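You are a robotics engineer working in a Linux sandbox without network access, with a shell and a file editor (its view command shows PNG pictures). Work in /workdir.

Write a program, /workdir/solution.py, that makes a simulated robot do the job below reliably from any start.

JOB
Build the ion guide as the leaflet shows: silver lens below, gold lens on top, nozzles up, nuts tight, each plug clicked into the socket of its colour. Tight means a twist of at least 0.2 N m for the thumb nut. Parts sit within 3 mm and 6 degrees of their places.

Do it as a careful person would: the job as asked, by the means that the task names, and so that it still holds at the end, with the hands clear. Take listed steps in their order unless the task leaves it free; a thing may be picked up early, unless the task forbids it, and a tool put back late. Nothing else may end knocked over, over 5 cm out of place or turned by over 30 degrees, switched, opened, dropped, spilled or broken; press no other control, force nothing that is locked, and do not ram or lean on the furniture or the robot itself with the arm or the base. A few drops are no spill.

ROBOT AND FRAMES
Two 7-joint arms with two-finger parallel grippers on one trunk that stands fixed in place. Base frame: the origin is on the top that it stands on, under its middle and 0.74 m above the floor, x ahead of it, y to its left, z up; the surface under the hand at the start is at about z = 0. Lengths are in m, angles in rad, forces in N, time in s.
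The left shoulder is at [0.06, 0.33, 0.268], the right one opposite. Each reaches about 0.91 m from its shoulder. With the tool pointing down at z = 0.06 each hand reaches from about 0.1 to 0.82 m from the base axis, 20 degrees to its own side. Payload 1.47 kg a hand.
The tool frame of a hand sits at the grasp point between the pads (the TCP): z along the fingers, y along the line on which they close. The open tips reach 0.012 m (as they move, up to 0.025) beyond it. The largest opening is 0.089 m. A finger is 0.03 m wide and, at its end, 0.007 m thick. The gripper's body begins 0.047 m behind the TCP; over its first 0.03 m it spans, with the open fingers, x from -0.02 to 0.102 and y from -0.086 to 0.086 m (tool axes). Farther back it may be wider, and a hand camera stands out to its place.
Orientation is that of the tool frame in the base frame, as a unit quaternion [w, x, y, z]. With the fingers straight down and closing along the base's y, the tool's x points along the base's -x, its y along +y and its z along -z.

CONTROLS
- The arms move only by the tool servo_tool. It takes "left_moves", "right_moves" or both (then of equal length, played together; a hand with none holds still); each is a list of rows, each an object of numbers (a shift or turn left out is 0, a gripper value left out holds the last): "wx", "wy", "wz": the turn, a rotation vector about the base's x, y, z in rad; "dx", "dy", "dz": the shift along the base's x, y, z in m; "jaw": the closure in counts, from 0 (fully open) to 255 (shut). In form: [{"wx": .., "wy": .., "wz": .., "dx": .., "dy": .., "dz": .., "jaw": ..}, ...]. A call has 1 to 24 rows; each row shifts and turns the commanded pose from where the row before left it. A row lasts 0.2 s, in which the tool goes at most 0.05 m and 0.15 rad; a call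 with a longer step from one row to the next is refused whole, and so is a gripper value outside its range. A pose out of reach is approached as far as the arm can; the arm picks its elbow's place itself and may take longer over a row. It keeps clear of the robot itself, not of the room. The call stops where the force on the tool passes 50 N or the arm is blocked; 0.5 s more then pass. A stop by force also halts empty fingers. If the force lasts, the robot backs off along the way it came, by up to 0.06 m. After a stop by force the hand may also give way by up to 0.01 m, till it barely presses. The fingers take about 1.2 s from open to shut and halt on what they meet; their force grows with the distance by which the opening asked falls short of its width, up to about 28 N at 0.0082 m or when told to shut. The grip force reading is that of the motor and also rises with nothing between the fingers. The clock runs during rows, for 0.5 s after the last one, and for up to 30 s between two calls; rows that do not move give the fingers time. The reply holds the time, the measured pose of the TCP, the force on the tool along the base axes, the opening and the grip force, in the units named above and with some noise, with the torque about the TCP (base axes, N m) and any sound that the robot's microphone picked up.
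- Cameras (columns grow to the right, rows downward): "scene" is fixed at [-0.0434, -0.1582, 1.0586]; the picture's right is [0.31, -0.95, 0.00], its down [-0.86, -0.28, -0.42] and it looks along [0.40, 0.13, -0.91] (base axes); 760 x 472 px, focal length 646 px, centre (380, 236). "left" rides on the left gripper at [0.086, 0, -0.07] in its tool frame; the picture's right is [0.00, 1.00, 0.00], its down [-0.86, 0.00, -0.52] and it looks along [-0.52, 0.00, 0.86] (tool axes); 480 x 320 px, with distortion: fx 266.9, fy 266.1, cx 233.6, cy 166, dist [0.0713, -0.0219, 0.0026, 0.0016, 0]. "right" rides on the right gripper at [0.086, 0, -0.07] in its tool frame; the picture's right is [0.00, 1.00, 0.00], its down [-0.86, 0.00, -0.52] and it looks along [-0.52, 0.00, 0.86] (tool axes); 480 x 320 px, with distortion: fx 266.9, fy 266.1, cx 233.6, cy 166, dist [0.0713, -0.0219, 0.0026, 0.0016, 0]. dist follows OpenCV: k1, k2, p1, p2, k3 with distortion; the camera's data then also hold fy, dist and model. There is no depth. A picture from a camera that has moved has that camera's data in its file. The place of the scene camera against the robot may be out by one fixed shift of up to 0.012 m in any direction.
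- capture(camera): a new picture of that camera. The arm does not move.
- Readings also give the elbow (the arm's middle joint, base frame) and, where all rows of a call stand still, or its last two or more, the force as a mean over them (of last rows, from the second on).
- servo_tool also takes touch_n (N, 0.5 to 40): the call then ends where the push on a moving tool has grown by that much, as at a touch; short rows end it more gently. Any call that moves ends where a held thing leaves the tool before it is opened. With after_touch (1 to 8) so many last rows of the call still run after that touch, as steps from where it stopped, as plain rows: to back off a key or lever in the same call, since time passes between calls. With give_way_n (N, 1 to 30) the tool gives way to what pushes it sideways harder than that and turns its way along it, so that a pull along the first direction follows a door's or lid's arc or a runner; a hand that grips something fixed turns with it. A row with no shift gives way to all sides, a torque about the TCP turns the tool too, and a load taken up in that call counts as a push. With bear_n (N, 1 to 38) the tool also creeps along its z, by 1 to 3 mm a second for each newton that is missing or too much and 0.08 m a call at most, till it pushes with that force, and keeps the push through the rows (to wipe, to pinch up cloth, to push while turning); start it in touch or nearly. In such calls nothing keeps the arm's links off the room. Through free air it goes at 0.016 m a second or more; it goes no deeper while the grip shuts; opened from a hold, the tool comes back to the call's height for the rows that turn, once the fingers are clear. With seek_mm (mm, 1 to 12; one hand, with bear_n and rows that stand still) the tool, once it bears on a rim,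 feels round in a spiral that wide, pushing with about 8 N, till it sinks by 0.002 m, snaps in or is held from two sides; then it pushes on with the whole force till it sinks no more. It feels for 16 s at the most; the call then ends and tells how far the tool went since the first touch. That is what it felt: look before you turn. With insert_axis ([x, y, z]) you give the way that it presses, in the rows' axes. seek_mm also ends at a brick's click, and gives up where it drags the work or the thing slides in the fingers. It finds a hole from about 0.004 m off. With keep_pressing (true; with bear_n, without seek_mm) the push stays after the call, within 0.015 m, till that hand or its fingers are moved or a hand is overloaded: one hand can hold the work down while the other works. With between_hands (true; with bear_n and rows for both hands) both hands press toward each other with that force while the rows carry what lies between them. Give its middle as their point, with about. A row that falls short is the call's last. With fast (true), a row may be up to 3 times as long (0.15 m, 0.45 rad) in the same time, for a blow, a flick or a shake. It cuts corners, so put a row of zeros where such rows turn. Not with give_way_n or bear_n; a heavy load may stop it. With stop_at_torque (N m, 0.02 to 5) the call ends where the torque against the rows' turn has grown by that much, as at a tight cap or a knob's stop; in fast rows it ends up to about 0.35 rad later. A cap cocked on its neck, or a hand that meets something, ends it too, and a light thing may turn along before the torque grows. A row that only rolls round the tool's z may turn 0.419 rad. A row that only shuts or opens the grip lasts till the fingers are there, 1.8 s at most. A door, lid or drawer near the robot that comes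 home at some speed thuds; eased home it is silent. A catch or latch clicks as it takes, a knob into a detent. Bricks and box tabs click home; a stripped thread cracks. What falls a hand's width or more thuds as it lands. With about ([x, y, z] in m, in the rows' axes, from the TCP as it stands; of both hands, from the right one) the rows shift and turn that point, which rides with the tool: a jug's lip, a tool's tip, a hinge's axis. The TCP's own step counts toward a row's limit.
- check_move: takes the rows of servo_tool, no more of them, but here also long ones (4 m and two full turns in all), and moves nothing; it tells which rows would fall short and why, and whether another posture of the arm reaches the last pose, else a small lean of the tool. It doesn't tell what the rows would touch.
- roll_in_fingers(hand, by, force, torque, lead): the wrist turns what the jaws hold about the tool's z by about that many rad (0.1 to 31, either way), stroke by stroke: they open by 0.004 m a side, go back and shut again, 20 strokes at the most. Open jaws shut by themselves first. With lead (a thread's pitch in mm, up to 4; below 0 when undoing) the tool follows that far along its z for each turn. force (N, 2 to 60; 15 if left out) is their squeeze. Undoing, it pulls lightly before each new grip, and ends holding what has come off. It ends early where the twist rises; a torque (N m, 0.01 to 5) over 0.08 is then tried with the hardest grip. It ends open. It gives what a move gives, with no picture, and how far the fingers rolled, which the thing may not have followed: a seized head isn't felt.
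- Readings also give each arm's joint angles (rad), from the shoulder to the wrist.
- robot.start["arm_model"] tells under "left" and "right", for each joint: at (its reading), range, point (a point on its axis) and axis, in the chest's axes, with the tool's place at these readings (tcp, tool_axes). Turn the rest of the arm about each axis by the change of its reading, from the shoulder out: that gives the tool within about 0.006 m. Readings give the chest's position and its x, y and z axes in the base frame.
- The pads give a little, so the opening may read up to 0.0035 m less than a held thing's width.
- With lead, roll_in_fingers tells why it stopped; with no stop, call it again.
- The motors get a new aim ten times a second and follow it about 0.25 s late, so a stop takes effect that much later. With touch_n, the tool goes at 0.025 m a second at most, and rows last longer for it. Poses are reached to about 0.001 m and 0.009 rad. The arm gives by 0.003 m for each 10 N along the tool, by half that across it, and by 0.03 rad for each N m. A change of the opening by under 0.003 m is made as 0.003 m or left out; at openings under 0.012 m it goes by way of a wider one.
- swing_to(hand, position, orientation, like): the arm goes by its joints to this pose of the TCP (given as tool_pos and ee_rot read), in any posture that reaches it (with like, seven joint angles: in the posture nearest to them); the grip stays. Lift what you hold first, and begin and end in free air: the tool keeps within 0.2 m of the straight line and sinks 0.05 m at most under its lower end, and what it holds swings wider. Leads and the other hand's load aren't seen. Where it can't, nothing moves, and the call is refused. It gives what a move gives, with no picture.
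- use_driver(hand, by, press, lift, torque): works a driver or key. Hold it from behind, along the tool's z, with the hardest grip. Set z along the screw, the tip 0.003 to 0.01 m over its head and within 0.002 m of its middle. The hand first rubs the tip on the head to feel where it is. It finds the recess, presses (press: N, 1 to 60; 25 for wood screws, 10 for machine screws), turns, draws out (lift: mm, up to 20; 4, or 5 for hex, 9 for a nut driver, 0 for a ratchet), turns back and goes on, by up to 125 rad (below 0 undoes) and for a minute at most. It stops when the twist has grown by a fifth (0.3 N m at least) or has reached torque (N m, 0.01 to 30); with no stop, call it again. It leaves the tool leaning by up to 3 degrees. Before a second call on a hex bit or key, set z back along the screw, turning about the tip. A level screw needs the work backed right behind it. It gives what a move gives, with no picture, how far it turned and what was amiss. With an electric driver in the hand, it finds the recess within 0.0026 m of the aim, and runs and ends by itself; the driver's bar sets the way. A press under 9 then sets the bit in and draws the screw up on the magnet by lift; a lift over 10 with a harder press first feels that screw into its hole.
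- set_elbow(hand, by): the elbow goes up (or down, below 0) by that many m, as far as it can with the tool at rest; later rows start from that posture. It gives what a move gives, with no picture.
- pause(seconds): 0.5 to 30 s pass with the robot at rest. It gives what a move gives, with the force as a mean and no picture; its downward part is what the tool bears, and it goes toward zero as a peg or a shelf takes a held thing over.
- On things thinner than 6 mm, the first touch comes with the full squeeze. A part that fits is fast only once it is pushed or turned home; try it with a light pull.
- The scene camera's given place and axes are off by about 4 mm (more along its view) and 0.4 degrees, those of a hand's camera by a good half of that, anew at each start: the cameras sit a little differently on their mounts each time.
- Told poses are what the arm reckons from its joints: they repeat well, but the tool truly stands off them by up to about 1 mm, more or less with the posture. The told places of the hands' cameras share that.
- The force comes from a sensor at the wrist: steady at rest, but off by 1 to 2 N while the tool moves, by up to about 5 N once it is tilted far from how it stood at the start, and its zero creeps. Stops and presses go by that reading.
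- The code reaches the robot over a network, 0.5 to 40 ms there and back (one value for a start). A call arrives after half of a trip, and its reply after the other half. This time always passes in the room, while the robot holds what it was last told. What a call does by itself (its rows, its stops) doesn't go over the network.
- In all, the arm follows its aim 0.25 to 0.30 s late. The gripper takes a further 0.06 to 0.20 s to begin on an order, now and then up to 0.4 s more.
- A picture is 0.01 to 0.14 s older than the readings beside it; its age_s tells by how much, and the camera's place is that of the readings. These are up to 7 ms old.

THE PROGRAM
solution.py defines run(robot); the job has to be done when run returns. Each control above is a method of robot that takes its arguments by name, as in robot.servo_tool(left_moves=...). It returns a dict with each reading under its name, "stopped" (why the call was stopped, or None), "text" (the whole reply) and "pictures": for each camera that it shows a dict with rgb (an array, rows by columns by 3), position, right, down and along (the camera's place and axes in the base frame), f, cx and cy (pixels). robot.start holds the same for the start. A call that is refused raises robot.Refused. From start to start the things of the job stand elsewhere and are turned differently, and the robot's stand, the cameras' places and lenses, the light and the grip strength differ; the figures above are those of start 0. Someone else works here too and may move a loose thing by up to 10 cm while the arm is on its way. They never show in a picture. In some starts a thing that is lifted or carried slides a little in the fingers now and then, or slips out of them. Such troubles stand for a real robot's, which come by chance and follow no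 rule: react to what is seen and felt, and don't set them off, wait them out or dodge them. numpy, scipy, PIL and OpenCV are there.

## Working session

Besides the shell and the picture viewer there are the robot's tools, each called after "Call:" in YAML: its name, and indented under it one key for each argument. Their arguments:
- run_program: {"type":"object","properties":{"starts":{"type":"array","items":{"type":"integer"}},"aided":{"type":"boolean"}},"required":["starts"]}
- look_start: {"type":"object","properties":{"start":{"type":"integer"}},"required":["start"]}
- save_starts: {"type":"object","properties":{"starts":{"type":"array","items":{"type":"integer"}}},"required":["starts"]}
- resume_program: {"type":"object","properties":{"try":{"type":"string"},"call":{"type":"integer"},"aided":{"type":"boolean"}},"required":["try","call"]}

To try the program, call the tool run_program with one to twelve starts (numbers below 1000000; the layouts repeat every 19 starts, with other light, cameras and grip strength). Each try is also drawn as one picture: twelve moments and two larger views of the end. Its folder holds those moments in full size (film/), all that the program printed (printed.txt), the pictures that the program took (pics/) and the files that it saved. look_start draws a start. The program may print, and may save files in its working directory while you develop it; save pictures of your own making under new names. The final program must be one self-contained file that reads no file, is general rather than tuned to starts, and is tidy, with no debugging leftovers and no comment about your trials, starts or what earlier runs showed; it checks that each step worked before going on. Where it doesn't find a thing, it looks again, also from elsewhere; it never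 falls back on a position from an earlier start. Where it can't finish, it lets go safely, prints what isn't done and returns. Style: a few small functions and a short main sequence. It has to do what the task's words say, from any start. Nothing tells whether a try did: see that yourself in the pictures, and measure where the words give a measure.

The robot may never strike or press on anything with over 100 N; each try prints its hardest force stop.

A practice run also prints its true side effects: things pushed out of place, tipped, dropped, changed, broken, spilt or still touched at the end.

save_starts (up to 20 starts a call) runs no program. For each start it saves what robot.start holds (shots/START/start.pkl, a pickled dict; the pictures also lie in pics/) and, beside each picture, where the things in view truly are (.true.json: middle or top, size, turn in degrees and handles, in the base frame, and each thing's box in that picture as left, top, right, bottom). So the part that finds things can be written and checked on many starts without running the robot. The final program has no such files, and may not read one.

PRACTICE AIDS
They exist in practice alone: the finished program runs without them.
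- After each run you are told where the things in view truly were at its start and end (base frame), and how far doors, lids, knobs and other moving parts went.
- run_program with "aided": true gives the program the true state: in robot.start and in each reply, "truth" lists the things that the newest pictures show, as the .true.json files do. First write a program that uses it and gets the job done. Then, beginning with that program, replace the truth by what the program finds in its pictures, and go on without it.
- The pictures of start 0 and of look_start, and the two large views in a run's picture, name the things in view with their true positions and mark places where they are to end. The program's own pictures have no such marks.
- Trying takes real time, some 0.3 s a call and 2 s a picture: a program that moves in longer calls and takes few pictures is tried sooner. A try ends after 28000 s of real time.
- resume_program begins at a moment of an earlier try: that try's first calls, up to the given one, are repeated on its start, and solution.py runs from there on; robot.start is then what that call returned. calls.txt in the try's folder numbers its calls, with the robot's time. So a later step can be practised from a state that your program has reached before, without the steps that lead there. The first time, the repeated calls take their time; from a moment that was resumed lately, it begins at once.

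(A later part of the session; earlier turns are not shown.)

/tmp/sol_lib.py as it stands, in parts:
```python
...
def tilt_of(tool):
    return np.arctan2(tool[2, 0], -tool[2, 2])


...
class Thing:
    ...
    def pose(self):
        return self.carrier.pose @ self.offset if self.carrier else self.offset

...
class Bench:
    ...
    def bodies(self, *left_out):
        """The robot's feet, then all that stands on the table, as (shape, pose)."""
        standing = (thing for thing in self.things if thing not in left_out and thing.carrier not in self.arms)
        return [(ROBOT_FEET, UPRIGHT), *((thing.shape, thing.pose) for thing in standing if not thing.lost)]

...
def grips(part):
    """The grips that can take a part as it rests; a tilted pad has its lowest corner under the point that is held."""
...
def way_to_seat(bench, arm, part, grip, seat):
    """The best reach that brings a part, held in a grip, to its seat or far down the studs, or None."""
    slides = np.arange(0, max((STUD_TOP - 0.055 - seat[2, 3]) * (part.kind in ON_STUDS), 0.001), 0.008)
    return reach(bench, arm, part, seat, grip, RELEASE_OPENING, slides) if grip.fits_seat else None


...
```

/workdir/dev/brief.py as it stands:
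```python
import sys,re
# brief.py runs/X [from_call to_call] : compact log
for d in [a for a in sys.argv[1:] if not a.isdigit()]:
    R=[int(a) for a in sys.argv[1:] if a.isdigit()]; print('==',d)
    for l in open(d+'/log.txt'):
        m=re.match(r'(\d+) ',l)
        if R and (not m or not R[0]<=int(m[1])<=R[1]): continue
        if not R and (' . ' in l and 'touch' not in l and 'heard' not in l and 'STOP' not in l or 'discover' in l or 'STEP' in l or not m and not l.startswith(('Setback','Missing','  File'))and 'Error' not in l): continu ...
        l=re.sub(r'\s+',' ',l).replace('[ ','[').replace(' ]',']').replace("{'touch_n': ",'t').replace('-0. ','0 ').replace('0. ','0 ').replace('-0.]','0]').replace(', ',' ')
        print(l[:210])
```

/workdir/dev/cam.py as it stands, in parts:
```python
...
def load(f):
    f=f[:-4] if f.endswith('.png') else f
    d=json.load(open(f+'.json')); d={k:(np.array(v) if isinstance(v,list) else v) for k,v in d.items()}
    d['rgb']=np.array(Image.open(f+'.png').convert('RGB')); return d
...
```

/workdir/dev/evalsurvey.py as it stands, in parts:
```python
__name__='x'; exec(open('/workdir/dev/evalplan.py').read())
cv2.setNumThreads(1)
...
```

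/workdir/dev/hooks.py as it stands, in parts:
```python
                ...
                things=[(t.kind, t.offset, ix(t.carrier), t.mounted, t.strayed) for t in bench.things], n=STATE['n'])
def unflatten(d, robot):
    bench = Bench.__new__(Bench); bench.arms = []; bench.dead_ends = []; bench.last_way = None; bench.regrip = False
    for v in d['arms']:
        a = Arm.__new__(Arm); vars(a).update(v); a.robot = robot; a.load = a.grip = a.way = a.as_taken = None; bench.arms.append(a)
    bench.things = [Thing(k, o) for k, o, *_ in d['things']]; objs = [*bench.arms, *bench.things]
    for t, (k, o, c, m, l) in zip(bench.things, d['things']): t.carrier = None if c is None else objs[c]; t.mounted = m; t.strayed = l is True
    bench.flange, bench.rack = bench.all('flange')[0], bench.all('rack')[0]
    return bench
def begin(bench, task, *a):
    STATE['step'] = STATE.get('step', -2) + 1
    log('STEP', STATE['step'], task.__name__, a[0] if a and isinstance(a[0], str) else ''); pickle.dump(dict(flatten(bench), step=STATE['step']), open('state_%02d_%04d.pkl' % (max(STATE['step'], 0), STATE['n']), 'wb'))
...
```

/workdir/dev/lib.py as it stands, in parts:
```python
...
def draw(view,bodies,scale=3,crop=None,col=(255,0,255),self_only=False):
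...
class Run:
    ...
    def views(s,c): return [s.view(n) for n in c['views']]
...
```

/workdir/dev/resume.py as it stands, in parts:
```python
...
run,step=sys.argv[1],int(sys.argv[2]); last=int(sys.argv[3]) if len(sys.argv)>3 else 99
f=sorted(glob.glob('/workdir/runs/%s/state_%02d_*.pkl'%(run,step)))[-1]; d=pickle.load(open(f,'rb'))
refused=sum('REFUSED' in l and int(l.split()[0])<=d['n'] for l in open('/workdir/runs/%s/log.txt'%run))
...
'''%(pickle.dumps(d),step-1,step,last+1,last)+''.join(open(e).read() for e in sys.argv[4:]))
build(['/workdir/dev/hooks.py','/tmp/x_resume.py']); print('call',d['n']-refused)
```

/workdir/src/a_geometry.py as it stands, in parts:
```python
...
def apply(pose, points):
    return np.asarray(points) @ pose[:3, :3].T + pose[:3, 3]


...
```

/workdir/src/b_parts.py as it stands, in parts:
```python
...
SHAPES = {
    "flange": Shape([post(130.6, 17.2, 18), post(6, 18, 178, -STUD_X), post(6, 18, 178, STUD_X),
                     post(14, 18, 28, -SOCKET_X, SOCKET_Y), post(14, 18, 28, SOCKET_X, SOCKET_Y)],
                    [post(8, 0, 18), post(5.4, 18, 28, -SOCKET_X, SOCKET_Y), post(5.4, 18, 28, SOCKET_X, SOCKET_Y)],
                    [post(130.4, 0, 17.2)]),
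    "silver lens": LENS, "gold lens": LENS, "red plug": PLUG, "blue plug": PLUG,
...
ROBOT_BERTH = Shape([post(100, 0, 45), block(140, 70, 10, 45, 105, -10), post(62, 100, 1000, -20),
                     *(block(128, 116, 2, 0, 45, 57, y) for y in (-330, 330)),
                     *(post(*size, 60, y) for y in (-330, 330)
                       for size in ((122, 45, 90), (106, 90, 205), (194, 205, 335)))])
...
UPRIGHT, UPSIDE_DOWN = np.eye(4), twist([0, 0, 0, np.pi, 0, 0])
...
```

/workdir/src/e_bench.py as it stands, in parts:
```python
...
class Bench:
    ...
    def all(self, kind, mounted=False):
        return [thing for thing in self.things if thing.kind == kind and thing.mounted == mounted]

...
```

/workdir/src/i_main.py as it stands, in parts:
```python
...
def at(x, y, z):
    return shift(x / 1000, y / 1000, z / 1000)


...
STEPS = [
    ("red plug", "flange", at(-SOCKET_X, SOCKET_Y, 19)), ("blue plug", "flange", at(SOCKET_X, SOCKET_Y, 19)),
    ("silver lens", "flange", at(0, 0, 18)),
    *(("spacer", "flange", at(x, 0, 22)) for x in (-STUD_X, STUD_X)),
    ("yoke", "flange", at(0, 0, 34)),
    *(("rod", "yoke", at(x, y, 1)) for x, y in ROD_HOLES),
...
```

```bash
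cd /workdir && python dev/brief.py runs/026_start67 | sed -n '1,200p' | grep -n -v "^6[1-9][0-9]" | tail -45 | cut -c1-220
```

```text
118:480 630 measure flange q 0.87 moved [-0.8 -0.2 -0.3] [-0.001 0 -0.002] err [0 -0.7 -0.3] tilt 0 yaw -92.0 
119:480 630 measure rod q 0.88 moved [0 0.1 -1.1] [0.002 0.001 0] err [-1.2 -0.6 -1.2] tilt 0 yaw -92.0 
120:480 630 PICK rod right c0.8 w22 tilt 0.00 at [0.403 -0.3 0.128] J[0.1 -0.4 0 2. 0 1.6 -0.1] 
121:486 636 measure rod q 0.83 moved [-1. 0.4 -0.1] [0 0 0] err [-1.3 -1.1 0.] tilt 0 yaw -92.0 
122:488 639 . servo r [0 0 -25.] t7} -> [401.4 -298.7 127.9] F [0.9 -0.3 0.6] Tz 0.01 w 0.0219 
123:490 642 MOUNT rod right c1.7 w16 tilt -0.00 at [0.311 -0.082 0.16] J[0.9 -0.4 -0.1 2. 0 1.6 -0.7] 
124:498 648 held rod q 0.82 moved [1.1 0.1 -0.2] [0.001 0.025 0] err [0.2 -1.4 0.5] tilt 2 yaw -17.0 
125:498 648 measure flange q 0.87 moved [0 0.4 0.1] [0.001 0 0.006] err [0 -0.5 0.1] tilt 0 yaw -92.0 
126:502 652 held rod q 0.76 moved [0.6 0 -0.4] [0.001 0.014 0] err [-0.4 -1.7 0.5] tilt 0 yaw -17.0 
127:502 652 measure yoke q 0.72 moved [1.2 -0.4 0.2] [0 0 -0.005] err [-0.1 -0.5 0.6] tilt 0 yaw 88.0 
128:504 655 . servo r [0 0 -10.] t6} -> [312.1 -81.9 163.1] F [0.6 -0.3 -0.9] Tz 0.01 w 0.0075 
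129:505 656 . servo r [0 0 -5.] t10} -> [312.3 -81.8 159.6] F [0.5 -0.6 3.3] Tz 0.01 w 0.0075 
130:510 662 measure flange q 0.85 moved [-0.1 1. 0.1] [0 0 -0.002] err [-0.1 0.6 0.1] tilt 0 yaw -92.0 
131:510 662 measure rod q 0.76 moved [0.3 0 -0.3] [0 0 0] err [0.2 -0.4 0.3] tilt 0 yaw -17.0 
132:510 662 PICK rod right c0.8 w22 tilt 0.00 at [0.404 -0.254 0.128] J[0.2 -0.4 0 2. 0 1.6 0] 
133:516 669 measure rod q 0.84 moved [-0.8 0.7 0] [0 0 0.] err [-0.6 -0.8 0.] tilt 0 yaw -92.0 
134:518 671 . servo r [0 0 -25.] t7} -> [403.4 -253.1 128.] F [0.8 -0.2 0.8] Tz 0.01 w 0.0219 
135:520 674 MOUNT rod right c1.8 w16 tilt 0.00 at [0.291 -0.081 0.16] J[0.9 -0.4 0 2. 0 1.6 -0.4] 
136:528 681 held rod q 0.78 moved [0.4 0.1 -0.3] [0 0.016 0] err [0.1 -0.9 0.1] tilt 1 yaw -32.0 
137:528 681 measure flange q 0.88 moved [0.6 -1.1 0.3] [0.001 -0.002 0.004] err [0.4 -0.6 0.3] tilt 0 yaw -92.0 
138:532 685 held rod q 0.71 moved [-0.6 0 -0.2] [0 0 0.] err [-1.3 -2.3 0.6] tilt 0 yaw -32.0 
139:532 685 measure yoke q 0.67 moved [-0.4 0.4 0] [0 0 0] err [0 -0.3 0.7] tilt 0 yaw 88.0 
140:534 688 . servo r [0 0 -10.] t6} -> [291.4 -80.9 168.8] F [0.6 -0.2 -0.9] Tz 0.01 w 0.0075 STOP touch {'stopped in row 6 (right hand)': "the force on the tool changed by as much as was asked; the commanded pose
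141:537 691 . servo r [0 0 -10.] t6} -> [291.1 -79.3 168.8] F [0.5 0.0 -0.7] Tz 0.01 w 0.0075 STOP touch {'stopped in row 6 (right hand)': "the force on the tool changed by as much as was asked; the commanded pose 
142:540 694 . servo r [0 0 -10.] t6} -> [290.5 -81.6 162.8] F [0.5 0.0 -0.6] Tz 0.01 w 0.0075 
143:541 695 . servo r [0 0 -5.] t10} -> [290.7 -81.3 159.8] F [0.1 -0.6 3.4] Tz 0.01 w 0.0075 
144:546 701 measure flange q 0.83 moved [-0.2 0.2 0.1] [-0.001 0.001 0.001] err [0.4 -0.3 0.1] tilt 0 yaw -92.0 
145:546 701 measure rod q 0.66 moved [0.3 -0.1 0.6] [0 -0.001 0.] err [-0.1 -0.2 1.2] tilt 0 yaw -32.0 
146:546 701 PICK yoke left c4.0 w64 tilt 0.80 at [0.184 0.317 0.028] J[0.6 -1.2 -0.5 2.6 -0.3 1.7 -1.6] 
147:550 713 CHECK left hand would fall short: row 6 (row 6: the arm would meet the robot's body; short by 0.024 m and 0.087 rad; another posture of the arm reaches the last pose) 
148:550 713 RECOVER Blocked("the left arm can't get down there") 
149:550 713 PICK yoke left c5.6 w64 tilt 0.97 at [0.186 0.321 0.026] J[0.5 -1.2 -0.6 2.6 -0.2 1.8 -1.7] 
150:553 722 CHECK left hand would fall short: row 7 (row 7: the arm would meet the robot's body; short by 0.015 m and 0.07 rad; another posture of the arm reaches the last pose) 
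151:553 722 RECOVER Blocked("the left arm can't get down there") 
152:553 722 RECOVER Missing('the yoke is not where it should be') 
153:602 778 LOCATE yoke 1.6s [0.171 0.286 0.005] axis [0 0 1.] err [0.6 -1. 0] tilt 0 yaw 67.0 
154:602 778 RECOVER Blocked('no yoke can be reached') 
155:602 778 PICK yoke left c4.0 w64 tilt 0.80 at [0.184 0.317 0.027] J[0.6 -1.2 -0.5 2.6 -0.3 1.7 -1.6] 
156:606 795 CHECK left hand would fall short: row 6 (row 6: the arm would meet the robot's body; short by 0.024 m and 0.087 rad; another posture of the arm reaches the last pose) 
157:606 795 RECOVER Blocked("the left arm can't get down there") 
158:606 795 PICK yoke left c5.6 w64 tilt 0.97 at [0.186 0.321 0.026] J[0.5 -1.2 -0.6 2.6 -0.2 1.8 -1.7] 
159:609 801 CHECK left hand would fall short: row 7 (row 7: the arm would meet the robot's body; short by 0.017 m and 0.07 rad; another posture of the arm reaches the last pose) 
160:609 801 RECOVER Blocked("the left arm can't get down there") 
161:609 801 RECOVER Blocked('no yoke can be reached') 
162:609 801 PICK yoke left c4.0 w64 tilt 0.80 at [0.184 0.317 0.027] J[0.6 -1.2 -0.5 2.6 -0.3 1.7 -1.6] 
```

View /workdir/runs/026_start67/film/11_995s.png

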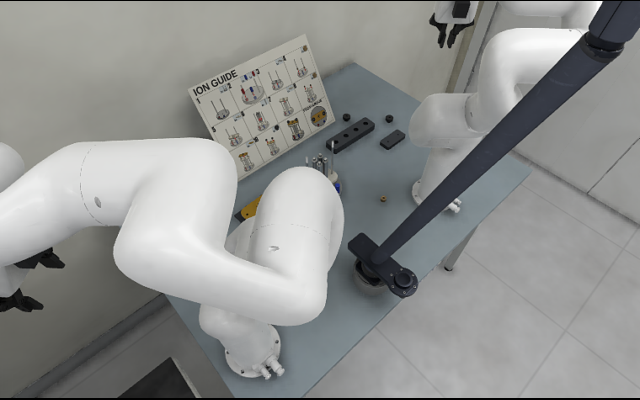

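```bash
cd /workdir && python dev/brief.py runs/026_start72 100 300 | grep -v "swing\|pause" | cut -c1-200 | head -60
```

```text
== runs/026_start72
102 111 . servo l [-33.6 49.7 0.] -> [351.9 -101. 230.2] F [-0.4 0.1 0.0] Tz 0.02 w 0.0887 
105 113 . servo l [0 0 60.] -> [352. -100.7 290.2] F [-0.1 0.1 0.0] Tz 0.01 w 0.0887 
105 113 CAL left [-2.1 -0.6 0.4] [0.004 -0.002 0.001] err [-0.3 0 0.] tilt 0 yaw 169.0 
105 113 STEP 0 install red plug 
105 113 PICK red plug right c1.0 w45 tilt -0.60 at [0.553 -0.376 0.03] J[-0.4 0.2 0 1.6 0.5 1.6 1.1] 
108 140 . servo r [0 0 0] 126 -> [552.9 -376.2 301.8] F [0.2 -0.4 -0.2] Tz 0.0 w 0.0445 
110 142 . servo r [0 0 -222.] -> [553. -375.6 79.9] F [0.2 -0.2 -0.1] Tz 0.02 w 0.0445 
112 142 measure red plug q 0.47 moved [1.3 0.2 0.] [0 0 0.] err [0.9 0.3 0.] tilt 90 yaw 11.0 
113 144 . servo r [1.3 0.2 -25.] -> [554.9 -375.9 55.1] F [0.4 -0.7 -0.2] Tz 0.02 w 0.0445 
114 145 . servo r [0 0 -25.] t7} -> [554.3 -376.2 29.6] F [0.2 -0.4 -0.3] Tz 0.01 w 0.0445 
115 146 . servo r [0 0 0] 255 -> [554.2 -376.5 29.8] F [0.0 -0.6 0.1] Tz 0.0 w 0.0331 
116 148 . servo r [0 0 272.] -> [554. -375.9 302.2] F [0.2 -0.5 -0.6] Tz 0.0 w 0.0331 
116 148 SET_DOWN red plug right c2.6 w39 tilt -0.60 at [0.22 0.125 0.03] J[1. 0.5 0 1.2 0.3 2. 0.6] 
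119 157 . servo r [0 0 -222.] -> [220.1 125.2 79.5] F [0.1 0.3 0.8] Tz 0.01 w 0.0331 
120 160 . servo r [0 0 -52.] t6} -> [220.3 125.3 29.7] F [-0.1 0.2 1.1] Tz 0.02 w 0.0331 STOP touch {'stopped in row 2 (right hand)': "the force on the tool changed by as much as was asked; the comman
121 161 . servo r [0 0 0] 137 -> [220.3 125.3 29.7] F [0.0 0.3 0.7] Tz 0.02 w 0.0412 
122 163 . servo r [0 0 272.3] -> [219.8 124.5 302.1] F [0.0 0.0 0.4] Tz 0.0 w 0.0412 
122 163 PICK red plug right c1.1 w28 tilt 0.80 at [0.224 0.113 0.029] J[1.4 -0.3 -0.4 2.3 0.8 0.9 -1.6] 
124 168 . servo r [0 0 0] 175 -> [223.8 112.8 302.] F [0.2 -0.2 0.0] Tz -0.01 w 0.0281 
126 170 . servo r [0 0 -222.6] -> [224.1 112.3 79.2] F [0.5 -0.2 0.1] Tz 0.02 w 0.0281 
128 171 measure red plug q 0.00 moved [21.5 -40.4 0.] [0 0 -3.142] 
128 171 RECOVER Missing('the red plug is not where it should be') 
129 173 . servo r [0 0 222.6] -> [224.1 112.2 301.6] F [0.2 0.0 0.0] Tz 0.01 w 0.0281 
179 223 LOCATE red plug 11.0s [0.253 0.051 0.004] axis [0.54 -0.84 -0.01] err [-0.6 0.1 -2.7] tilt 90 yaw -147.0 
179 223 RECOVER Blocked('no red plug can be reached') 
181 240 END 
```

```bash
cd /workdir && python dev/brief.py runs/026_start71 100 260 | grep -v "swing l\|swing r\|pause" | cut -c1-200 | head -90
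```

```text
== runs/026_start71
102 108 . servo l [-49.1 34.4 0.] -> [341.5 133.8 229.8] F [0.2 0.2 0.0] Tz 0.0 w 0.0888 
105 110 . servo l [0 0 60.] -> [341.7 133.1 290.4] F [-0.1 0.0 0.2] Tz 0.0 w 0.0888 
105 110 CAL left [0.2 -0.2 -0.3] [-0.002 0.003 -0.005] err [-0.1 0 0] tilt 0 yaw 12.0 
105 110 STEP 0 install red plug 
105 110 PICK red plug left c1.5 w45 tilt 0.80 at [0.117 0.015 0.029] J[1.4 -0.2 -0.5 2.1 0.5 1.8 -2.3] 
107 148 . servo l [0 0 0] 126 -> [153.2 12. 301.8] F [-0.2 0.0 0.4] Tz -0.03 w 0.0451 
109 149 . servo l [0 0 -238.1] -> [152.6 11.8 63.7] F [-0.3 -0.1 0.6] Tz -0.04 w 0.0451 
111 150 measure red plug q 0.85 moved [-0.6 -0.8 0.] [0 0 0.03] err [-0.5 0.3 0.] tilt 90 yaw 88.0 
112 152 . servo l [-17.9 1.2 -17.4] -> [134.5 13.4 46.1] F [-0.5 0.4 0.5] Tz -0.01 w 0.0451 
113 153 . servo l [-17.9 0.7 -17.4] t7} -> [117.3 14.2 28.6] F [-0.2 0.1 0.4] Tz -0.02 w 0.0451 
114 154 . servo l [0 0 0] 255 -> [117.4 14. 28.5] F [-0.3 0.2 0.5] Tz -0.01 w 0.0329 
115 157 . servo l [35.8 -1.9 272.9] -> [152.7 12.4 302.4] F [-0.4 0.0 0.1] Tz -0.04 w 0.0329 
115 157 SET_DOWN red plug left c4.6 w39 tilt 0.80 at [0.144 -0.112 0.029] J[1.5 -0.2 -0.4 2.2 0.8 1.2 -1.9] 
118 172 . servo l [0 0 -222.9] -> [144.1 -112.2 78.7] F [-0.3 0.0 0.4] Tz -0.02 w 0.0329 
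119 175 . servo l [0 0 -52.] t6} -> [144.5 -113.3 28.3] F [-0.8 1.1 4.0] Tz -0.01 w 0.0329 
120 176 . servo l [0 0 0] 138 -> [144.4 -113.6 27.3] F [-0.4 0.2 0.7] Tz 0.01 w 0.0408 
121 178 . servo l [0 0 274.9] -> [145.1 -112.6 301.8] F [-0.6 0.4 0.6] Tz 0.03 w 0.0408 
121 178 PICK red plug left c1.0 w28 tilt -0.00 at [0.14 -0.121 0.026] J[1.4 -0.1 0 1.9 0 1.3 0.3] 
123 213 . servo l [0 0 0] 175 -> [140.4 -121. 301.9] F [-0.1 0.1 -0.1] Tz 0.02 w 0.0281 
125 215 . servo l [0 0 -225.8] -> [140.8 -121.1 76.6] F [-0.1 0.0 0.3] Tz 0.01 w 0.0281 
127 216 measure red plug q 0.66 moved [0.3 -0.2 0] [0 0 -0.006] err [-2.1 0.7 0] tilt 90 yaw 30.0 
128 217 . servo l [0.2 -0.2 -25.] -> [140.3 -121.7 51.5] F [0.1 0.1 0.2] Tz 0.0 w 0.0281 
129 218 . servo l [0 0 -25.] t7} -> [140.8 -121.5 26.3] F [0.1 -0.1 0.3] Tz 0.0 w 0.0281 
130 220 . servo l [0 0 0] 255 -> [140.8 -121.5 26.2] F [-0.3 0.0 -0.1] Tz 0.0 w 0.0 
130 220 RECOVER Missing('the red plug is not where it should be') 
131 221 . servo l [0 0 0] 175 -> [140.8 -121.5 26.2] F [-0.3 0.2 -0.2] Tz 0.01 w 0.0281 
132 223 . servo l [0 0 275.8] -> [141. -121.3 302.5] F [-0.1 -0.3 0.1] Tz 0.01 w 0.0281 
181 273 LOCATE red plug 9.8s [0.166 -0.169 0.007] axis [0.49 -0.87 0] err [-0.9 0.2 0] tilt 90 yaw 30.0 
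181 273 PICK red plug left c1.3 w28 tilt -0.00 at [0.169 -0.174 0.026] J[1.3 0.1 0 1.7 0 1.3 0.3] 
183 304 REFUSED swing_to it found no way there; nothing moved 
185 305 REFUSED swing_to it found no way there; nothing moved 
185 305 RECOVER Blocked('the left arm found no way') 
185 305 PICK red plug left c1.5 w28 tilt -0.00 at [0.169 -0.174 0.026] J[1.5 0.1 -0.1 1.7 0 1.3 -2.8] 
186 305 REFUSED swing_to it found no way there; nothing moved 
188 336 REFUSED swing_to it found no way there; nothing moved 
188 336 RECOVER Blocked('the left arm found no way') 
188 336 PICK red plug right c2.7 w28 tilt 0.97 at [0.175 -0.184 0.028] J[1. -1.4 -0.8 2.8 0.1 1.5 -1.4] 
190 370 . servo r [0 0 0] 175 -> [174.7 -183.8 301.6] F [-0.6 -0.2 0.7] Tz -0.12 w 0.0276 
192 372 . servo r [0 0 -224.3] -> [174.5 -183.7 77.9] F [-0.6 -0.1 0.8] Tz -0.11 w 0.0276 
194 373 measure red plug q 0.80 moved [0.5 -0.8 0.] [0 0 0.003] err [-0.3 -0.6 0] tilt 90 yaw 30.0 
195 374 . servo r [0.6 -0.7 -25.] -> [176. -184.5 52.] F [-0.2 -0.1 1.0] Tz -0.08 w 0.0276 
196 375 . servo r [0 0 -25.] t7} -> [175.5 -184.7 27.5] F [-0.5 -0.2 0.8] Tz -0.1 w 0.0276 
197 377 . servo r [0 0 0] 255 -> [175.5 -184.6 27.5] F [-0.6 -0.2 0.7] Tz -0.11 w 0.0137 
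198 379 . servo r [0 0 274.3] -> [175.8 -184.4 301.2] F [-0.7 -0.3 0.6] Tz -0.13 w 0.0137 
198 379 SET_DOWN red plug right c3.1 w22 tilt 0.97 at [0.327 -0.271 0.028] J[-1. -0.3 0.6 2.2 0.7 2. -2.6] 
201 397 . servo r [0 0 -224.3] -> [327. -271.1 77.4] F [-0.4 -0.2 0.8] Tz -0.09 w 0.0137 
202 400 . servo r [0 0 -52.] t6} -> [326.6 -270.9 27.3] F [-0.7 -0.4 1.7] Tz -0.1 w 0.0137 STOP touch {'stopped in row 2 (right hand)': "the force on the tool changed by as much as was asked; the comm
203 401 . servo r [0 0 0] 193 -> [326.6 -270.8 27.2] F [-0.5 -0.2 0.8] Tz -0.1 w 0.0216 
204 403 . servo r [0 0 274.7] -> [326.9 -271.1 301.5] F [-0.6 -0.3 0.7] Tz -0.11 w 0.0216 
204 403 PICK red plug right c1.6 w28 tilt 0.97 at [0.327 -0.271 0.028] J[-1. -0.3 0.6 2.2 0.7 2. -2.6] 
206 435 . servo r [0 0 0] 175 -> [326.7 -270.9 301.6] F [-0.6 -0.2 0.9] Tz -0.12 w 0.0276 
208 437 . servo r [0 0 -224.3] -> [326.3 -270.5 77.6] F [-0.5 -0.3 1.1] Tz -0.11 w 0.0276 
210 438 measure red plug q 0.74 moved [0.1 0.1 0.] [0 0 0.01] err [0 0.1 0.] tilt 90 yaw 30.0 
211 439 . servo r [0.4 0.2 -25.] -> [327.5 -270.8 52.8] F [-0.4 -0.4 1.0] Tz -0.11 w 0.0276 
212 440 . servo r [0 0 -25.] t7} -> [327. -270.9 27.3] F [-0.4 -0.4 0.9] Tz -0.09 w 0.0276 
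213 441 . servo r [0 0 0] 255 -> [327. -270.9 27.3] F [-0.6 -0.3 0.9] Tz -0.11 w 0.0137 
214 443 . servo r [0 0 274.3] -> [326.8 -270.8 301.5] F [-0.6 -0.1 0.6] Tz -0.12 w 0.0137 
214 443 SET_DOWN red plug right c3.1 w22 tilt 0.97 at [0.327 -0.271 0.028] J[-1. -0.3 0.6 2.2 0.7 2. -2.6] 
217 460 . servo r [0 0 -224.3] -> [327. -271.8 77.3] F [-0.6 -0.3 0.5] Tz -0.12 w 0.0137 
218 463 . servo r [0 0 -52.] t6} -> [326.8 -271.4 27.3] F [-0.8 -0.4 1.4] Tz -0.14 w 0.0137 STOP touch {'stopped in row 2 (right hand)': "the force on the tool changed by as much as was asked; the com
219 464 . servo r [0 0 0] 193 -> [326.8 -271.3 27.2] F [-0.6 -0.4 0.8] Tz -0.13 w 0.0216 
220 466 . servo r [0 0 274.7] -> [326.7 -271.5 301.1] F [-0.9 -0.2 1.0] Tz -0.16 w 0.0216 
220 466 PICK red plug right c1.6 w28 tilt 0.97 at [0.327 -0.271 0.028] J[-1. -0.3 0.6 2.2 0.7 2. -2.6] 
222 498 . servo r [0 0 0] 175 -> [326.9 -271.5 301.9] F [-1.0 -0.3 0.8] Tz -0.17 w 0.0276 
224 500 . servo r [0 0 -224.3] -> [326.6 -271.7 77.5] F [-0.7 -0.1 0.7] Tz -0.12 w 0.0276 
226 501 measure red plug q 0.77 moved [0.4 -0.5 0] [0 0 -0.005] err [0.1 -0.7 0] tilt 90 yaw 30.0 
227 502 . servo r [0.2 -0.6 -25.] -> [326.9 -271.9 52.7] F [-1.1 -0.2 0.7] Tz -0.15 w 0.0276 
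228 503 . servo r [0 0 -25.] t7} -> [327.2 -272.4 27.6] F [-0.8 0.1 0.9] Tz -0.1 w 0.0276 
229 504 . servo r [0 0 0] 255 -> [327.3 -272.3 27.9] F [-0.9 -0.2 0.8] Tz -0.14 w 0.0137 
230 506 . servo r [0 0 274.3] -> [327. -272.2 302.4] F [-0.7 -0.3 0.7] Tz -0.13 w 0.0137 
230 506 SET_DOWN red plug right c3.1 w22 tilt 0.97 at [0.327 -0.271 0.028] J[-1. -0.3 0.6 2.2 0.7 2. -2.6] 
233 523 . servo r [0 0 -224.3] -> [326.9 -271.4 77.9] F [-0.9 0.1 0.8] Tz -0.14 w 0.0137 
234 525 . servo r [0 0 -52.] t6} -> [327.1 -271.3 27.9] F [-1.2 -0.3 1.8] Tz -0.17 w 0.0137 STOP touch {'stopped in row 2 (right hand)': "the force on the tool changed by as much as was asked; the com
235 527 . servo r [0 0 0] 193 -> [327.1 -271.2 27.8] F [-1.1 -0.1 0.9] Tz -0.16 w 0.0216 
236 528 . servo r [0 0 274.1] -> [326.6 -271.6 302.1] F [-0.8 -0.2 1.1] Tz -0.14 w 0.0216 
236 528 PICK red plug right c1.6 w28 tilt 0.97 at [0.327 -0.271 0.028] J[-1. -0.3 0.6 2.2 0.7 2. -2.6] 
238 560 . servo r [0 0 0] 175 -> [326.7 -271.5 301.9] F [-0.9 0.1 0.7] Tz -0.12 w 0.0276 
240 562 . servo r [0 0 -224.3] -> [326.8 -271.5 77.3] F [-0.9 0.2 0.9] Tz -0.12 w 0.0276 
242 563 measure red plug q 0.83 moved [-0.2 0.5 0] [0 0 0.002] err [-0.4 -0.6 0] tilt 90 yaw 30.0 
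243 564 . servo r [-0.1 0.5 -25.] -> [326.8 -270.9 52.6] F [-1.1 0.0 0.8] Tz -0.15 w 0.0276 
244 566 . servo r [0 0 -25.] t7} -> [326.8 -271.4 27.8] F [-0.9 0.3 0.9] Tz -0.11 w 0.0276 
245 567 . servo r [0 0 0] 255 -> [326.8 -271.4 27.7] F [-0.9 0.3 0.9] Tz -0.11 w 0.0137 
246 569 . servo r [0 0 274.3] -> [326. -270.6 301.7] F [-0.9 0.0 0.9] Tz -0.13 w 0.0137 
246 569 SET_DOWN red plug right c3.1 w22 tilt 0.97 at [0.327 -0.271 0.028] J[-1. -0.3 0.6 2.2 0.7 2. -2.6] 
249 591 . servo r [0 0 -224.3] -> [327.2 -271.5 77.6] F [-0.7 0.0 0.8] Tz -0.11 w 0.0137 
250 594 . servo r [0 0 -52.] t6} -> [326.9 -271.5 27.6] F [-1.1 0.1 1.7] Tz -0.12 w 0.0137 STOP touch {'stopped in row 2 (right hand)': "the force on the tool changed by as much as was asked; the comm
251 595 . servo r [0 0 0] 193 -> [326.9 -271.5 27.5] F [-1.1 0.2 1.0] Tz -0.14 w 0.0216 
252 597 . servo r [0 0 274.4] -> [327. -271.9 302.1] F [-0.8 0.2 0.6] Tz -0.11 w 0.0216 
252 597 PICK red plug right c1.6 w28 tilt 0.97 at [0.327 -0.271 0.028] J[-1. -0.3 0.6 2.2 0.7 2. -2.6] 
```

```bash
cd /workdir && cat > dev/dbg.py <<'EOF'
__name__='x'
exec(open('/workdir/dev/evalplan.py').read())
_h=open('/workdir/dev/hooks.py').read()
exec(_h[_h.index('def unflatten'):_h.index('def begin')])
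def state(run,step):
    f=sorted(glob.glob('/workdir/runs/%s/state_%02d_*.pkl'%(run,step)))[-1]
    return unflatten(pickle.load(open(f,'rb')),None)
def plot(b,extra=(),name='/tmp/map.png',S=900):
    im=np.full((int(.8*S),int(1.3*S),3),255,np.uint8)
    def px(p): return np.round(np.c_[(0.65-p[:,1])*S,(0.7-p[:,0])*S]).astype(int)
    for sh,po,c in [(ROBOT_BERTH,UPRIGHT,(200,200,200))]+[(s,p,(0,0,0)) for s,p in b.bodies()]+[(s,p,(255,0,0)) for s,p in extra]:
        for u in px(apply(po,sh.skin)): cv2.circle(im,tuple(u),0,c,-1)
    for t in b.things:
        if not t.lost and t.kind!='rod': cv2.putText(im,t.kind[:6],tuple(px(t.pose[None,:3,3])[0]+[8,0]),0,.4,(0,0,255))
    cv2.imwrite(name,im[...,::-1])
def desc(w): return w and '%s c%.1f w%.0f tilt %.2f seat-tilt %.2f fits %s at %s J%s' % (w.arm.side, w.cost, w.opening * 1000, tilt_of(w.tool), tilt_of(w.grip.pose), w.grip.fits_seat, np.round(w.tool[:3, 3], 3), np.round(w.joints, 1))
EOF
cat > /tmp/t.py <<'EOF'
exec(open('/workdir/dev/dbg.py').read())
b=state('026_start71',0); plot(b)
p=b.all('red plug')[0]; seat=b.flange.pose@STEPS[0][2]
print(p.pose[:3,3],seat[:3,3])
for g in grips(p):
    if g.fits_seat:
        print(np.round(tilt_of(g.pose),2),[desc(way_to_seat(b,a,p,g,seat)) for a in b.arms])
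EOF
python /tmp/t.py; cat dev/allplan.sh; python dev/evalplan.py 14
```

```text
[0.1107 0.0315 0.007 ] [0.3249 0.0809 0.0189]
0.77 ['left c2.3 w22 tilt 0.77 seat-tilt 0.77 fits True at [0.303 0.076 0.048] J[ 0.8 -0.7  0.4  2.6 -0.6  1.   1.6]', 'right c1.9 w22 tilt 0.77 seat-tilt 0.77 fits True at [0.346 0.074 0.048] J[ 0.9  0.4 -0.3  1.5  0.7  1.8 -2.2]']
0.6 ['left c2.4 w22 tilt 0.60 seat-tilt 0.60 fits True at [0.345 0.074 0.053] J[-0.3  0.3  1.1  1.6  0.   1.9 -2.6]', 'right c1.5 w22 tilt 0.60 seat-tilt 0.60 fits True at [0.345 0.074 0.053] J[ 0.9  0.3 -0.2  1.5  0.6  1.7 -2.2]']
-0.77 [None, None]
-0.6 [None, None]
export OMP_NUM_THREADS=1 OPENBLAS_NUM_THREADS=1; (python dev/evalplan.py 0 1 2 3 4 5 6 7 8 9 > /tmp/p1.txt &  python dev/evalplan.py 10 11 12 13 14 15 16 17 18 > /tmp/p2.txt; wait); cat /tmp/p1.txt /tmp/p2.txt | python -c "
import sys,re
for l in sys.stdin:
    P=l.strip().split(' | '); h=P[0].split()[:2]; P[0]=' '.join(P[0].split()[2:])
    print(*h,*[p for p in P if 'FAIL' in p or 'via' in p or 'NOT' in p or max(map(float,re.findall(r'[c+](\d+\.\d)',p)))>2.4],sep=' | ')
"
14 90s red:via(l0.8 c1.5 g2.8 to [ 0.43 -0.36] z0.0)r0.8 c0.9+2.2 g0.3 s0 | blu:l0.8 c2.2+1.8 g0.3 s0 | sil:l-0.0 c2.6+2.2 g0.0 s72 | spa:l-0.7 c2.5+1.3 g2.2 s8 | spa:r0.8 c1.4+2.0 g0.0 s40 | yok:l-0.0 c1.1+2.0 g0.0 s48 | rod:l-0.0 c0.9+0.8 g0.0 s0 | rod:l-0.0 c1.0+1.7 g0.0 s0 | rod:l-0.0 c1.1+1.7 g0.0 s0 | rod:l-0.0 c1.3+1.8 g0.0 s0 | yok:l-0.0 c1.6+1.0 g0.0 s0 | spa:l0.8 c4.3+1.8 g0.0 s0 | spa:l0.8 c1.1+1.8 g0.0 s0 | gol:l-0.0 c1.6+0.8 g0.0 s0 | nut:r-0.0 c1.3+1.0 g0.0 s0 | nut:l-0.0 c1.4+0.8 g0.0 s0
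```

View /tmp/map.png

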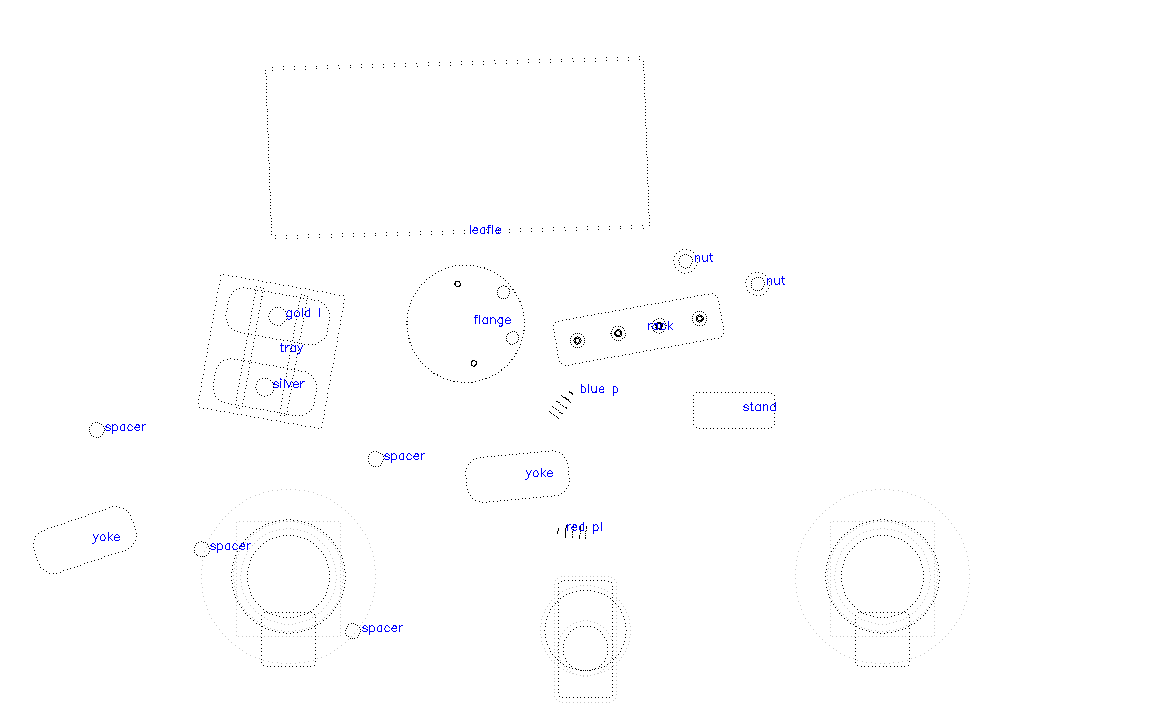

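```bash
cd /workdir && python dev/brief.py runs/026_start69 456 700 | grep -v "swing l\|swing r\|pause" | sed 's/{.stopped in.*//' | cut -c1-160 | awk 'NR<22 || NR>88' | head -90
```

```text
== runs/026_start69
456 607 measure flange q 0.89 moved [-0.1 -0.4 0] [0 -0.001 0.001] err [0 0.3 0] tilt 0 yaw -175.0 
456 607 measure rod q 0.93 moved [-0.1 0.1 -0.3] [0.002 0 0.] err [0.1 -0.9 0.4] tilt 0 yaw 20.0 
456 607 STEP 8 install rod 
456 607 PICK rod right c0.8 w22 tilt -0.00 at [0.415 -0.263 0.128] J[0.2 -0.4 0 2. 0 1.6 -0.1] 
458 610 . servo r [0 0 0] 192 -> [415.4 -263.6 384.1] F [0.1 0.5 -0.3] Tz -0.02 w 0.0224 
460 612 . servo r [0 0 -206.1] -> [415.2 -263.4 177.9] F [0.1 0.3 -0.5] Tz -0.02 w 0.0221 
462 613 measure rod q 0.90 moved [-0.8 -1. 0] [0 0 0.] err [-0.4 -0.1 0.1] tilt 0 yaw -73.0 
463 614 . servo r [-0.8 -0.9 -25.] -> [414.4 -263.9 152.8] F [0.0 0.2 -0.4] Tz -0.03 w 0.0224 
464 615 . servo r [0 0 -25.] t7} -> [414.6 -264.6 127.9] F [0.1 0.7 -0.3] Tz -0.02 w 0.0221 
465 617 . servo r [0 0 0] 255 -> [414. -264.4 127.9] F [0.1 0.5 -0.2] Tz -0.02 w 0.0082 
466 618 . servo r [0 0 256.1] -> [414.5 -264.2 383.7] F [0.0 0.3 -1.7] Tz -0.03 w 0.0082 
466 618 MOUNT rod right c1.7 w16 tilt 0.00 at [0.294 -0.08 0.16] J[0.7 -0.4 0.1 2. 0 1.6 0.7] 
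469 621 . servo r [-3.7 39.8 -61.2] -> [290.7 -39.6 323.5] F [0.2 0.4 -1.3] Tz -0.02 w 0.0082 
472 623 . servo r [7.3 -79.7 0] -> [298.3 -119.9 321.9] F [-0.2 0.2 -1.8] Tz -0.01 w 0.0082 
474 624 held rod q 0.87 moved [1.2 0.1 -0.2] [-0.001 0.025 0.] err [-0.3 -0.6 -0.1] tilt 1 yaw -85.0 
474 624 measure flange q 0.88 moved [0.3 0.1 0.2] [0.001 -0.002 -0.001] err [0.2 0.4 0.2] tilt 0 yaw -175.0 
475 625 . servo r [-3.7 39.8 0.] -> [294.1 -79.5 322.7] F [0.0 0.4 -1.9] Tz -0.02 w 0.0082 
476 627 . servo r [0.1 0.1 -145.3] -> [294.1 -79.6 177.7] F [0.4 0.7 -2.0] Tz -0.01 w 0.0082 
478 628 held rod q 0.61 moved [7.3 0.2 0.4] [-0.001 0.161 0.] err [5.9 -0.3 -0.9] tilt 0 yaw -85.0 
478 628 measure yoke q 0.37 moved [-0.2 0.2 0] [0 0 -0.002] err [-0.2 0 0.8] tilt 0 yaw 5.0 
546 701 . servo r [-1.7 -3.8 0.7] -> [292.7 -81.2 173.2] F [-0.1 0.4 -1.9] Tz -0.01 w 0.0082 
547 703 . servo r [0 0 -10.] t6} -> [293.5 -80.6 168.] F [0.1 0.1 0.1] Tz -0.01 w 0.0082 STOP touch 
548 704 . servo r [0 0 5.] -> [292.8 -81.1 172.7] F [0.1 0.5 -1.9] Tz -0.01 w 0.0082 
549 704 . servo r [-0.3 3.6 0.8] -> [292.7 -78. 173.7] F [0.0 0.5 -1.9] Tz -0.01 w 0.0082 
550 706 . servo r [0 0 -10.] t6} -> [292.4 -77.1 167.9] F [0.0 0.4 -0.2] Tz -0.01 w 0.0082 STOP touch 
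551 707 . servo r [0 0 5.] -> [292.3 -77.4 172.6] F [0.1 0.5 -2.0] Tz -0.02 w 0.0082 
552 708 . servo r [4.2 -2.3 0.9] -> [296.6 -80.1 174.] F [0.0 0.5 -1.9] Tz -0.02 w 0.0082 
553 710 . servo r [0 0 -10.] t6} -> [297.7 -79.5 167.9] F [0.0 0.3 0.3] Tz -0.01 w 0.0082 STOP touch 
554 710 . servo r [0 0 5.] -> [296.6 -79.7 172.8] F [0.1 0.5 -1.9] Tz -0.02 w 0.0082 
556 711 held rod q 0.68 moved [-0.2 0 0.5] [0 -0.003 0.] err [5.9 1.5 -1.7] tilt 8 yaw -84.0 
556 711 measure yoke q 0.41 moved [-0.1 0.1 -0.1] [0 0 -0.005] err [-0.3 0.5 0.6] tilt 0 yaw 5.0 
557 712 . servo r [-0.2 2. 1.] -> [296.5 -77.6 173.4] F [0.1 0.4 -2.0] Tz -0.01 w 0.0082 
558 714 . servo r [0 0 -10.] t6} -> [296.2 -77.6 167.9] F [0.0 0.3 -0.3] Tz -0.01 w 0.0082 STOP touch 
559 715 . servo r [0 0 5.] -> [296.4 -77.8 172.6] F [-0.2 0.4 -1.9] Tz -0.01 w 0.0082 
559 715 RECOVER Setback('the rod does not go in') 
560 716 . servo r [0 0 211.1] -> [296.4 -78.1 383.3] F [0.0 0.7 -2.2] Tz -0.02 w 0.0082 
560 716 SET_DOWN rod right c1.6 w16 tilt -0.00 at [0.415 -0.263 0.128] J[0.2 -0.4 0 2. 0 1.6 -0.1] 
563 721 . servo r [0 0 -206.1] -> [416. -263.2 178.3] F [0.2 0.7 -1.5] Tz -0.02 w 0.0082 
564 722 . servo r [-0.5 -0.1 -29.5] -> [415.2 -263.7 148.7] F [-0.4 0.9 -1.8] Tz 0.01 w 0.0082 
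566 723 held rod q 0.55 moved [-7.8 0.2 7.6] [-0.002 -0.122 0] err [-3.3 -1.6 -7.7] tilt 6 yaw -71.0 
566 723 measure rack q 0.86 moved [0 -0.4 1.2] [0 -0.001 -0.001] 
567 724 . servo r [-1.9 -1. 4.4] -> [412.8 -264.8 152.8] F [-0.3 0.5 -1.9] Tz -0.03 w 0.0082 
568 725 . servo r [0 0 -10.] t6} -> [413.1 -264. 142.9] F [-0.1 0.6 -1.8] Tz -0.02 w 0.0082 
569 727 . servo r [0 0 -16.9] t6} -> [413.7 -264. 139.6] F [-0.3 0.8 -0.3] Tz -0.02 w 0.0082 STOP touch 
570 728 . servo r [0 0 0] 209 -> [412.7 -263.5 139.5] F [-0.1 0.4 -0.4] Tz -0.02 w 0.016 
571 729 . servo r [0 0 244.4] -> [412.6 -264.5 383.7] F [0.0 0.6 -0.3] Tz -0.02 w 0.016 
571 729 PICK rod right c0.8 w22 tilt -0.00 at [0.415 -0.263 0.128] J[0.2 -0.4 0 2. 0 1.6 -0.1] 
573 731 . servo r [0 0 0] 192 -> [415.9 -263.5 383.9] F [0.0 0.4 -0.4] Tz -0.01 w 0.0221 
575 733 . servo r [0 0 -206.1] -> [415.1 -263.1 177.9] F [-0.2 0.5 -0.2] Tz -0.01 w 0.0221 
577 734 measure rod q 0.25 moved [-0.6 -5. 0.] [0 0 0] err [23.8 14.8 0.1] tilt 45 yaw -74.0 
577 734 RECOVER Missing('the rod is not where it should be') 
578 736 . servo r [0 0 206.1] -> [415.1 -263.1 382.8] F [-0.2 0.5 -0.6] Tz -0.01 w 0.0221 
628 786 LOCATE rod 9.3s [0.317 -0.105 0.03] axis [-1. -0.08 0] err [0 -7.4 -59.] tilt 0 yaw 20.0 
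628 786 RECOVER Blocked('no rod can be reached') 
630 800 END 
```

```bash
cd /workdir && python dev/brief.py runs/026_start70 269 700 | grep -v "pause" | sed 's/{.stopped in.*//' | cut -c1-200 | grep -v "swing" | head -50; ls runs/026_start70/film
```

```text
== runs/026_start70
269 368 . servo l [0 0 249.3] -> [224.4 155.9 302.6] F [0.4 -0.1 -0.4] Tz 0.0 w 0.0216 
269 368 STEP 2 install silver lens 
269 368 PICK silver lens left c1.6 w64 tilt -0.00 at [0.33 0.317 0.034] J[-0.2 -0.7 0.1 2.5 0.1 1.4 1.3] 
271 372 . servo l [0 0 0] 71 -> [330.6 316.8 281.7] F [0.4 -0.2 0.0] Tz 0.0 w 0.064 
273 374 . servo l [0 0 -198.3] -> [330.4 316.7 83.4] F [0.6 0.1 -0.2] Tz 0.01 w 0.064 
275 374 measure silver lens q 0.77 moved [0.3 -0.3 0.2] [0 0 -0.005] err [-0.4 -0.4 0.3] tilt 0 yaw -101.0 
276 376 . servo l [0.3 -0.3 -24.8] -> [330.4 316. 58.7] F [0.1 -0.3 -0.1] Tz 0.01 w 0.064 
277 377 . servo l [0 0 -25.] t7} -> [330.8 316.4 33.6] F [0.4 0.0 -0.2] Tz 0.01 w 0.064 
278 379 . servo l [0 0 0] 255 -> [330.9 316.4 33.7] F [0.7 -0.2 0.1] Tz -0.01 w 0.05 
279 381 . servo l [0 0 248.1] -> [330.6 316.2 282.] F [0.4 0.0 -2.1] Tz 0.02 w 0.05 
279 381 MOUNT silver lens left c2.1 w58 tilt -0.00 at [0.218 0.094 0.108] J[0.9 -0.7 0.1 2.5 0 1.3 0.7] 
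282 384 . servo l [10.5 38.6 -65.4] -> [220.9 103.3 266.3] F [0.4 0.0 -0.4] Tz 0.02 w 0.0232 STOP the held thing left the tool {'heard': 'thud' 'stopped in row 1 (left hand)': 'the held thing left the
282 384 RECOVER Missing('the silver lens is not where it should be') 
283 386 . servo l [0 0 0] 88 -> [220.9 103.4 266.2] F [0.3 -0.2 -0.3] Tz 0.02 w 0.058 
284 386 . servo l [0 0 15.7] -> [220.6 103.7 282.] F [0.6 -0.1 -0.4] Tz 0.01 w 0.058 
333 433 LOCATE silver lens 10.3s [0.219 0.094 0.173] axis [0.17 -0.1 0.98] err [-0.2 0.7 0.5] tilt 12 yaw 164.0 
335 465 END 
00_0s.png
01_23s.png
02_39s.png
03_63s.png
04_86s.png
05_103s.png
06_155s.png
07_184s.png
08_257s.png
09_319s.png
10_375s.png
11_465s.png
```

```bash
cd /workdir && cat dev/evalheld.py; cat > /tmp/t.py <<'EOF'
exec(open('/workdir/dev/dbg.py').read())
r=Run('026_start69')
ims=[]
for n in (474,478):
  for c in r.at(n,'held'):
    v=r.views(c)[-1]
    ims.append(draw(v,[],3)[200:900,350:1050]); ims.append(draw(v,[(SHAPES['rod'],v.tool@c['as_taken'])],3)[200:900,350:1050])
cv2.imwrite('/tmp/a.png',np.vstack([np.hstack(ims[:2]),np.hstack(ims[2:])])[...,::-1])
EOF
python /tmp/t.py
```

```text
exec(open('/workdir/dev/lib.py').read())
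import collections
cases=[]
for rn in sys.argv[1:]:
    R=Run(rn); last=None
    for c in R.calls:
        if c['name']!='held': continue
        if len(c['views'])==2: anchor=c['offset']; k=0
        k+=1
        if k>2: continue
        V=R.views(c); T=[t for t in V[-1].truth if NAMES.get(t['name'])==c['kind']]
        if not T: continue
        sh=SHAPES[c['kind']]; m=apply(V[-1].tool@anchor,sh.middle); t=min(T,key=lambda t:length(m-t['centre']))
        if length(m-t['centre'])<0.01:
            for v in V: v.rgb=v.tones=None
            cases.append((c['kind'],k,anchor,V,np.array(t['centre'])))
def fit(kind,anchor,V,doubt,trust):
    pads=shift(*apply(anchor,[0,0,HOLDS[kind].height])); rest=inverse(pads)@anchor
    v,share=align(SHAPES[kind],V,lambda w,view: inverse(view.mount)@pads@twist(w)@rest,doubt,(10,5,2.5,1.5),trust)
    return pads@twist(v)@rest
for name,doubt,trust in [('none',None,0),('old',(.002,.0002,.0007,.003,.015,.003),300),('iso1 30',(.001,.0002,.001,.003,.015,.003),30),('iso1 10',(.001,.0002,.001,.003,.015,.003),10),('iso.7 20',(.0007,.0002,.0007,.003,.015,.003),20)]:
    E=collections.defaultdict(list)
    for kind,k,anchor,V,c in cases:
        o=fit(kind,anchor,V,doubt,trust) if doubt else anchor
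        e=(apply(V[-1].tool@o,SHAPES[kind].middle)-c)*1000; y=V[-1].tool[:3,1]
        E[kind.split()[-1]].append([e@np.cross(y,[0,0,1]),e@y,e[2]])
    print(name,*['\n   %-7s n%d mean %s sd %s max %s'%(k,len(e),np.round(np.mean(e,0),1),np.round(np.std(e,0),1),np.round(np.abs(e).max(0),1)) for k,e in E.items()])
```

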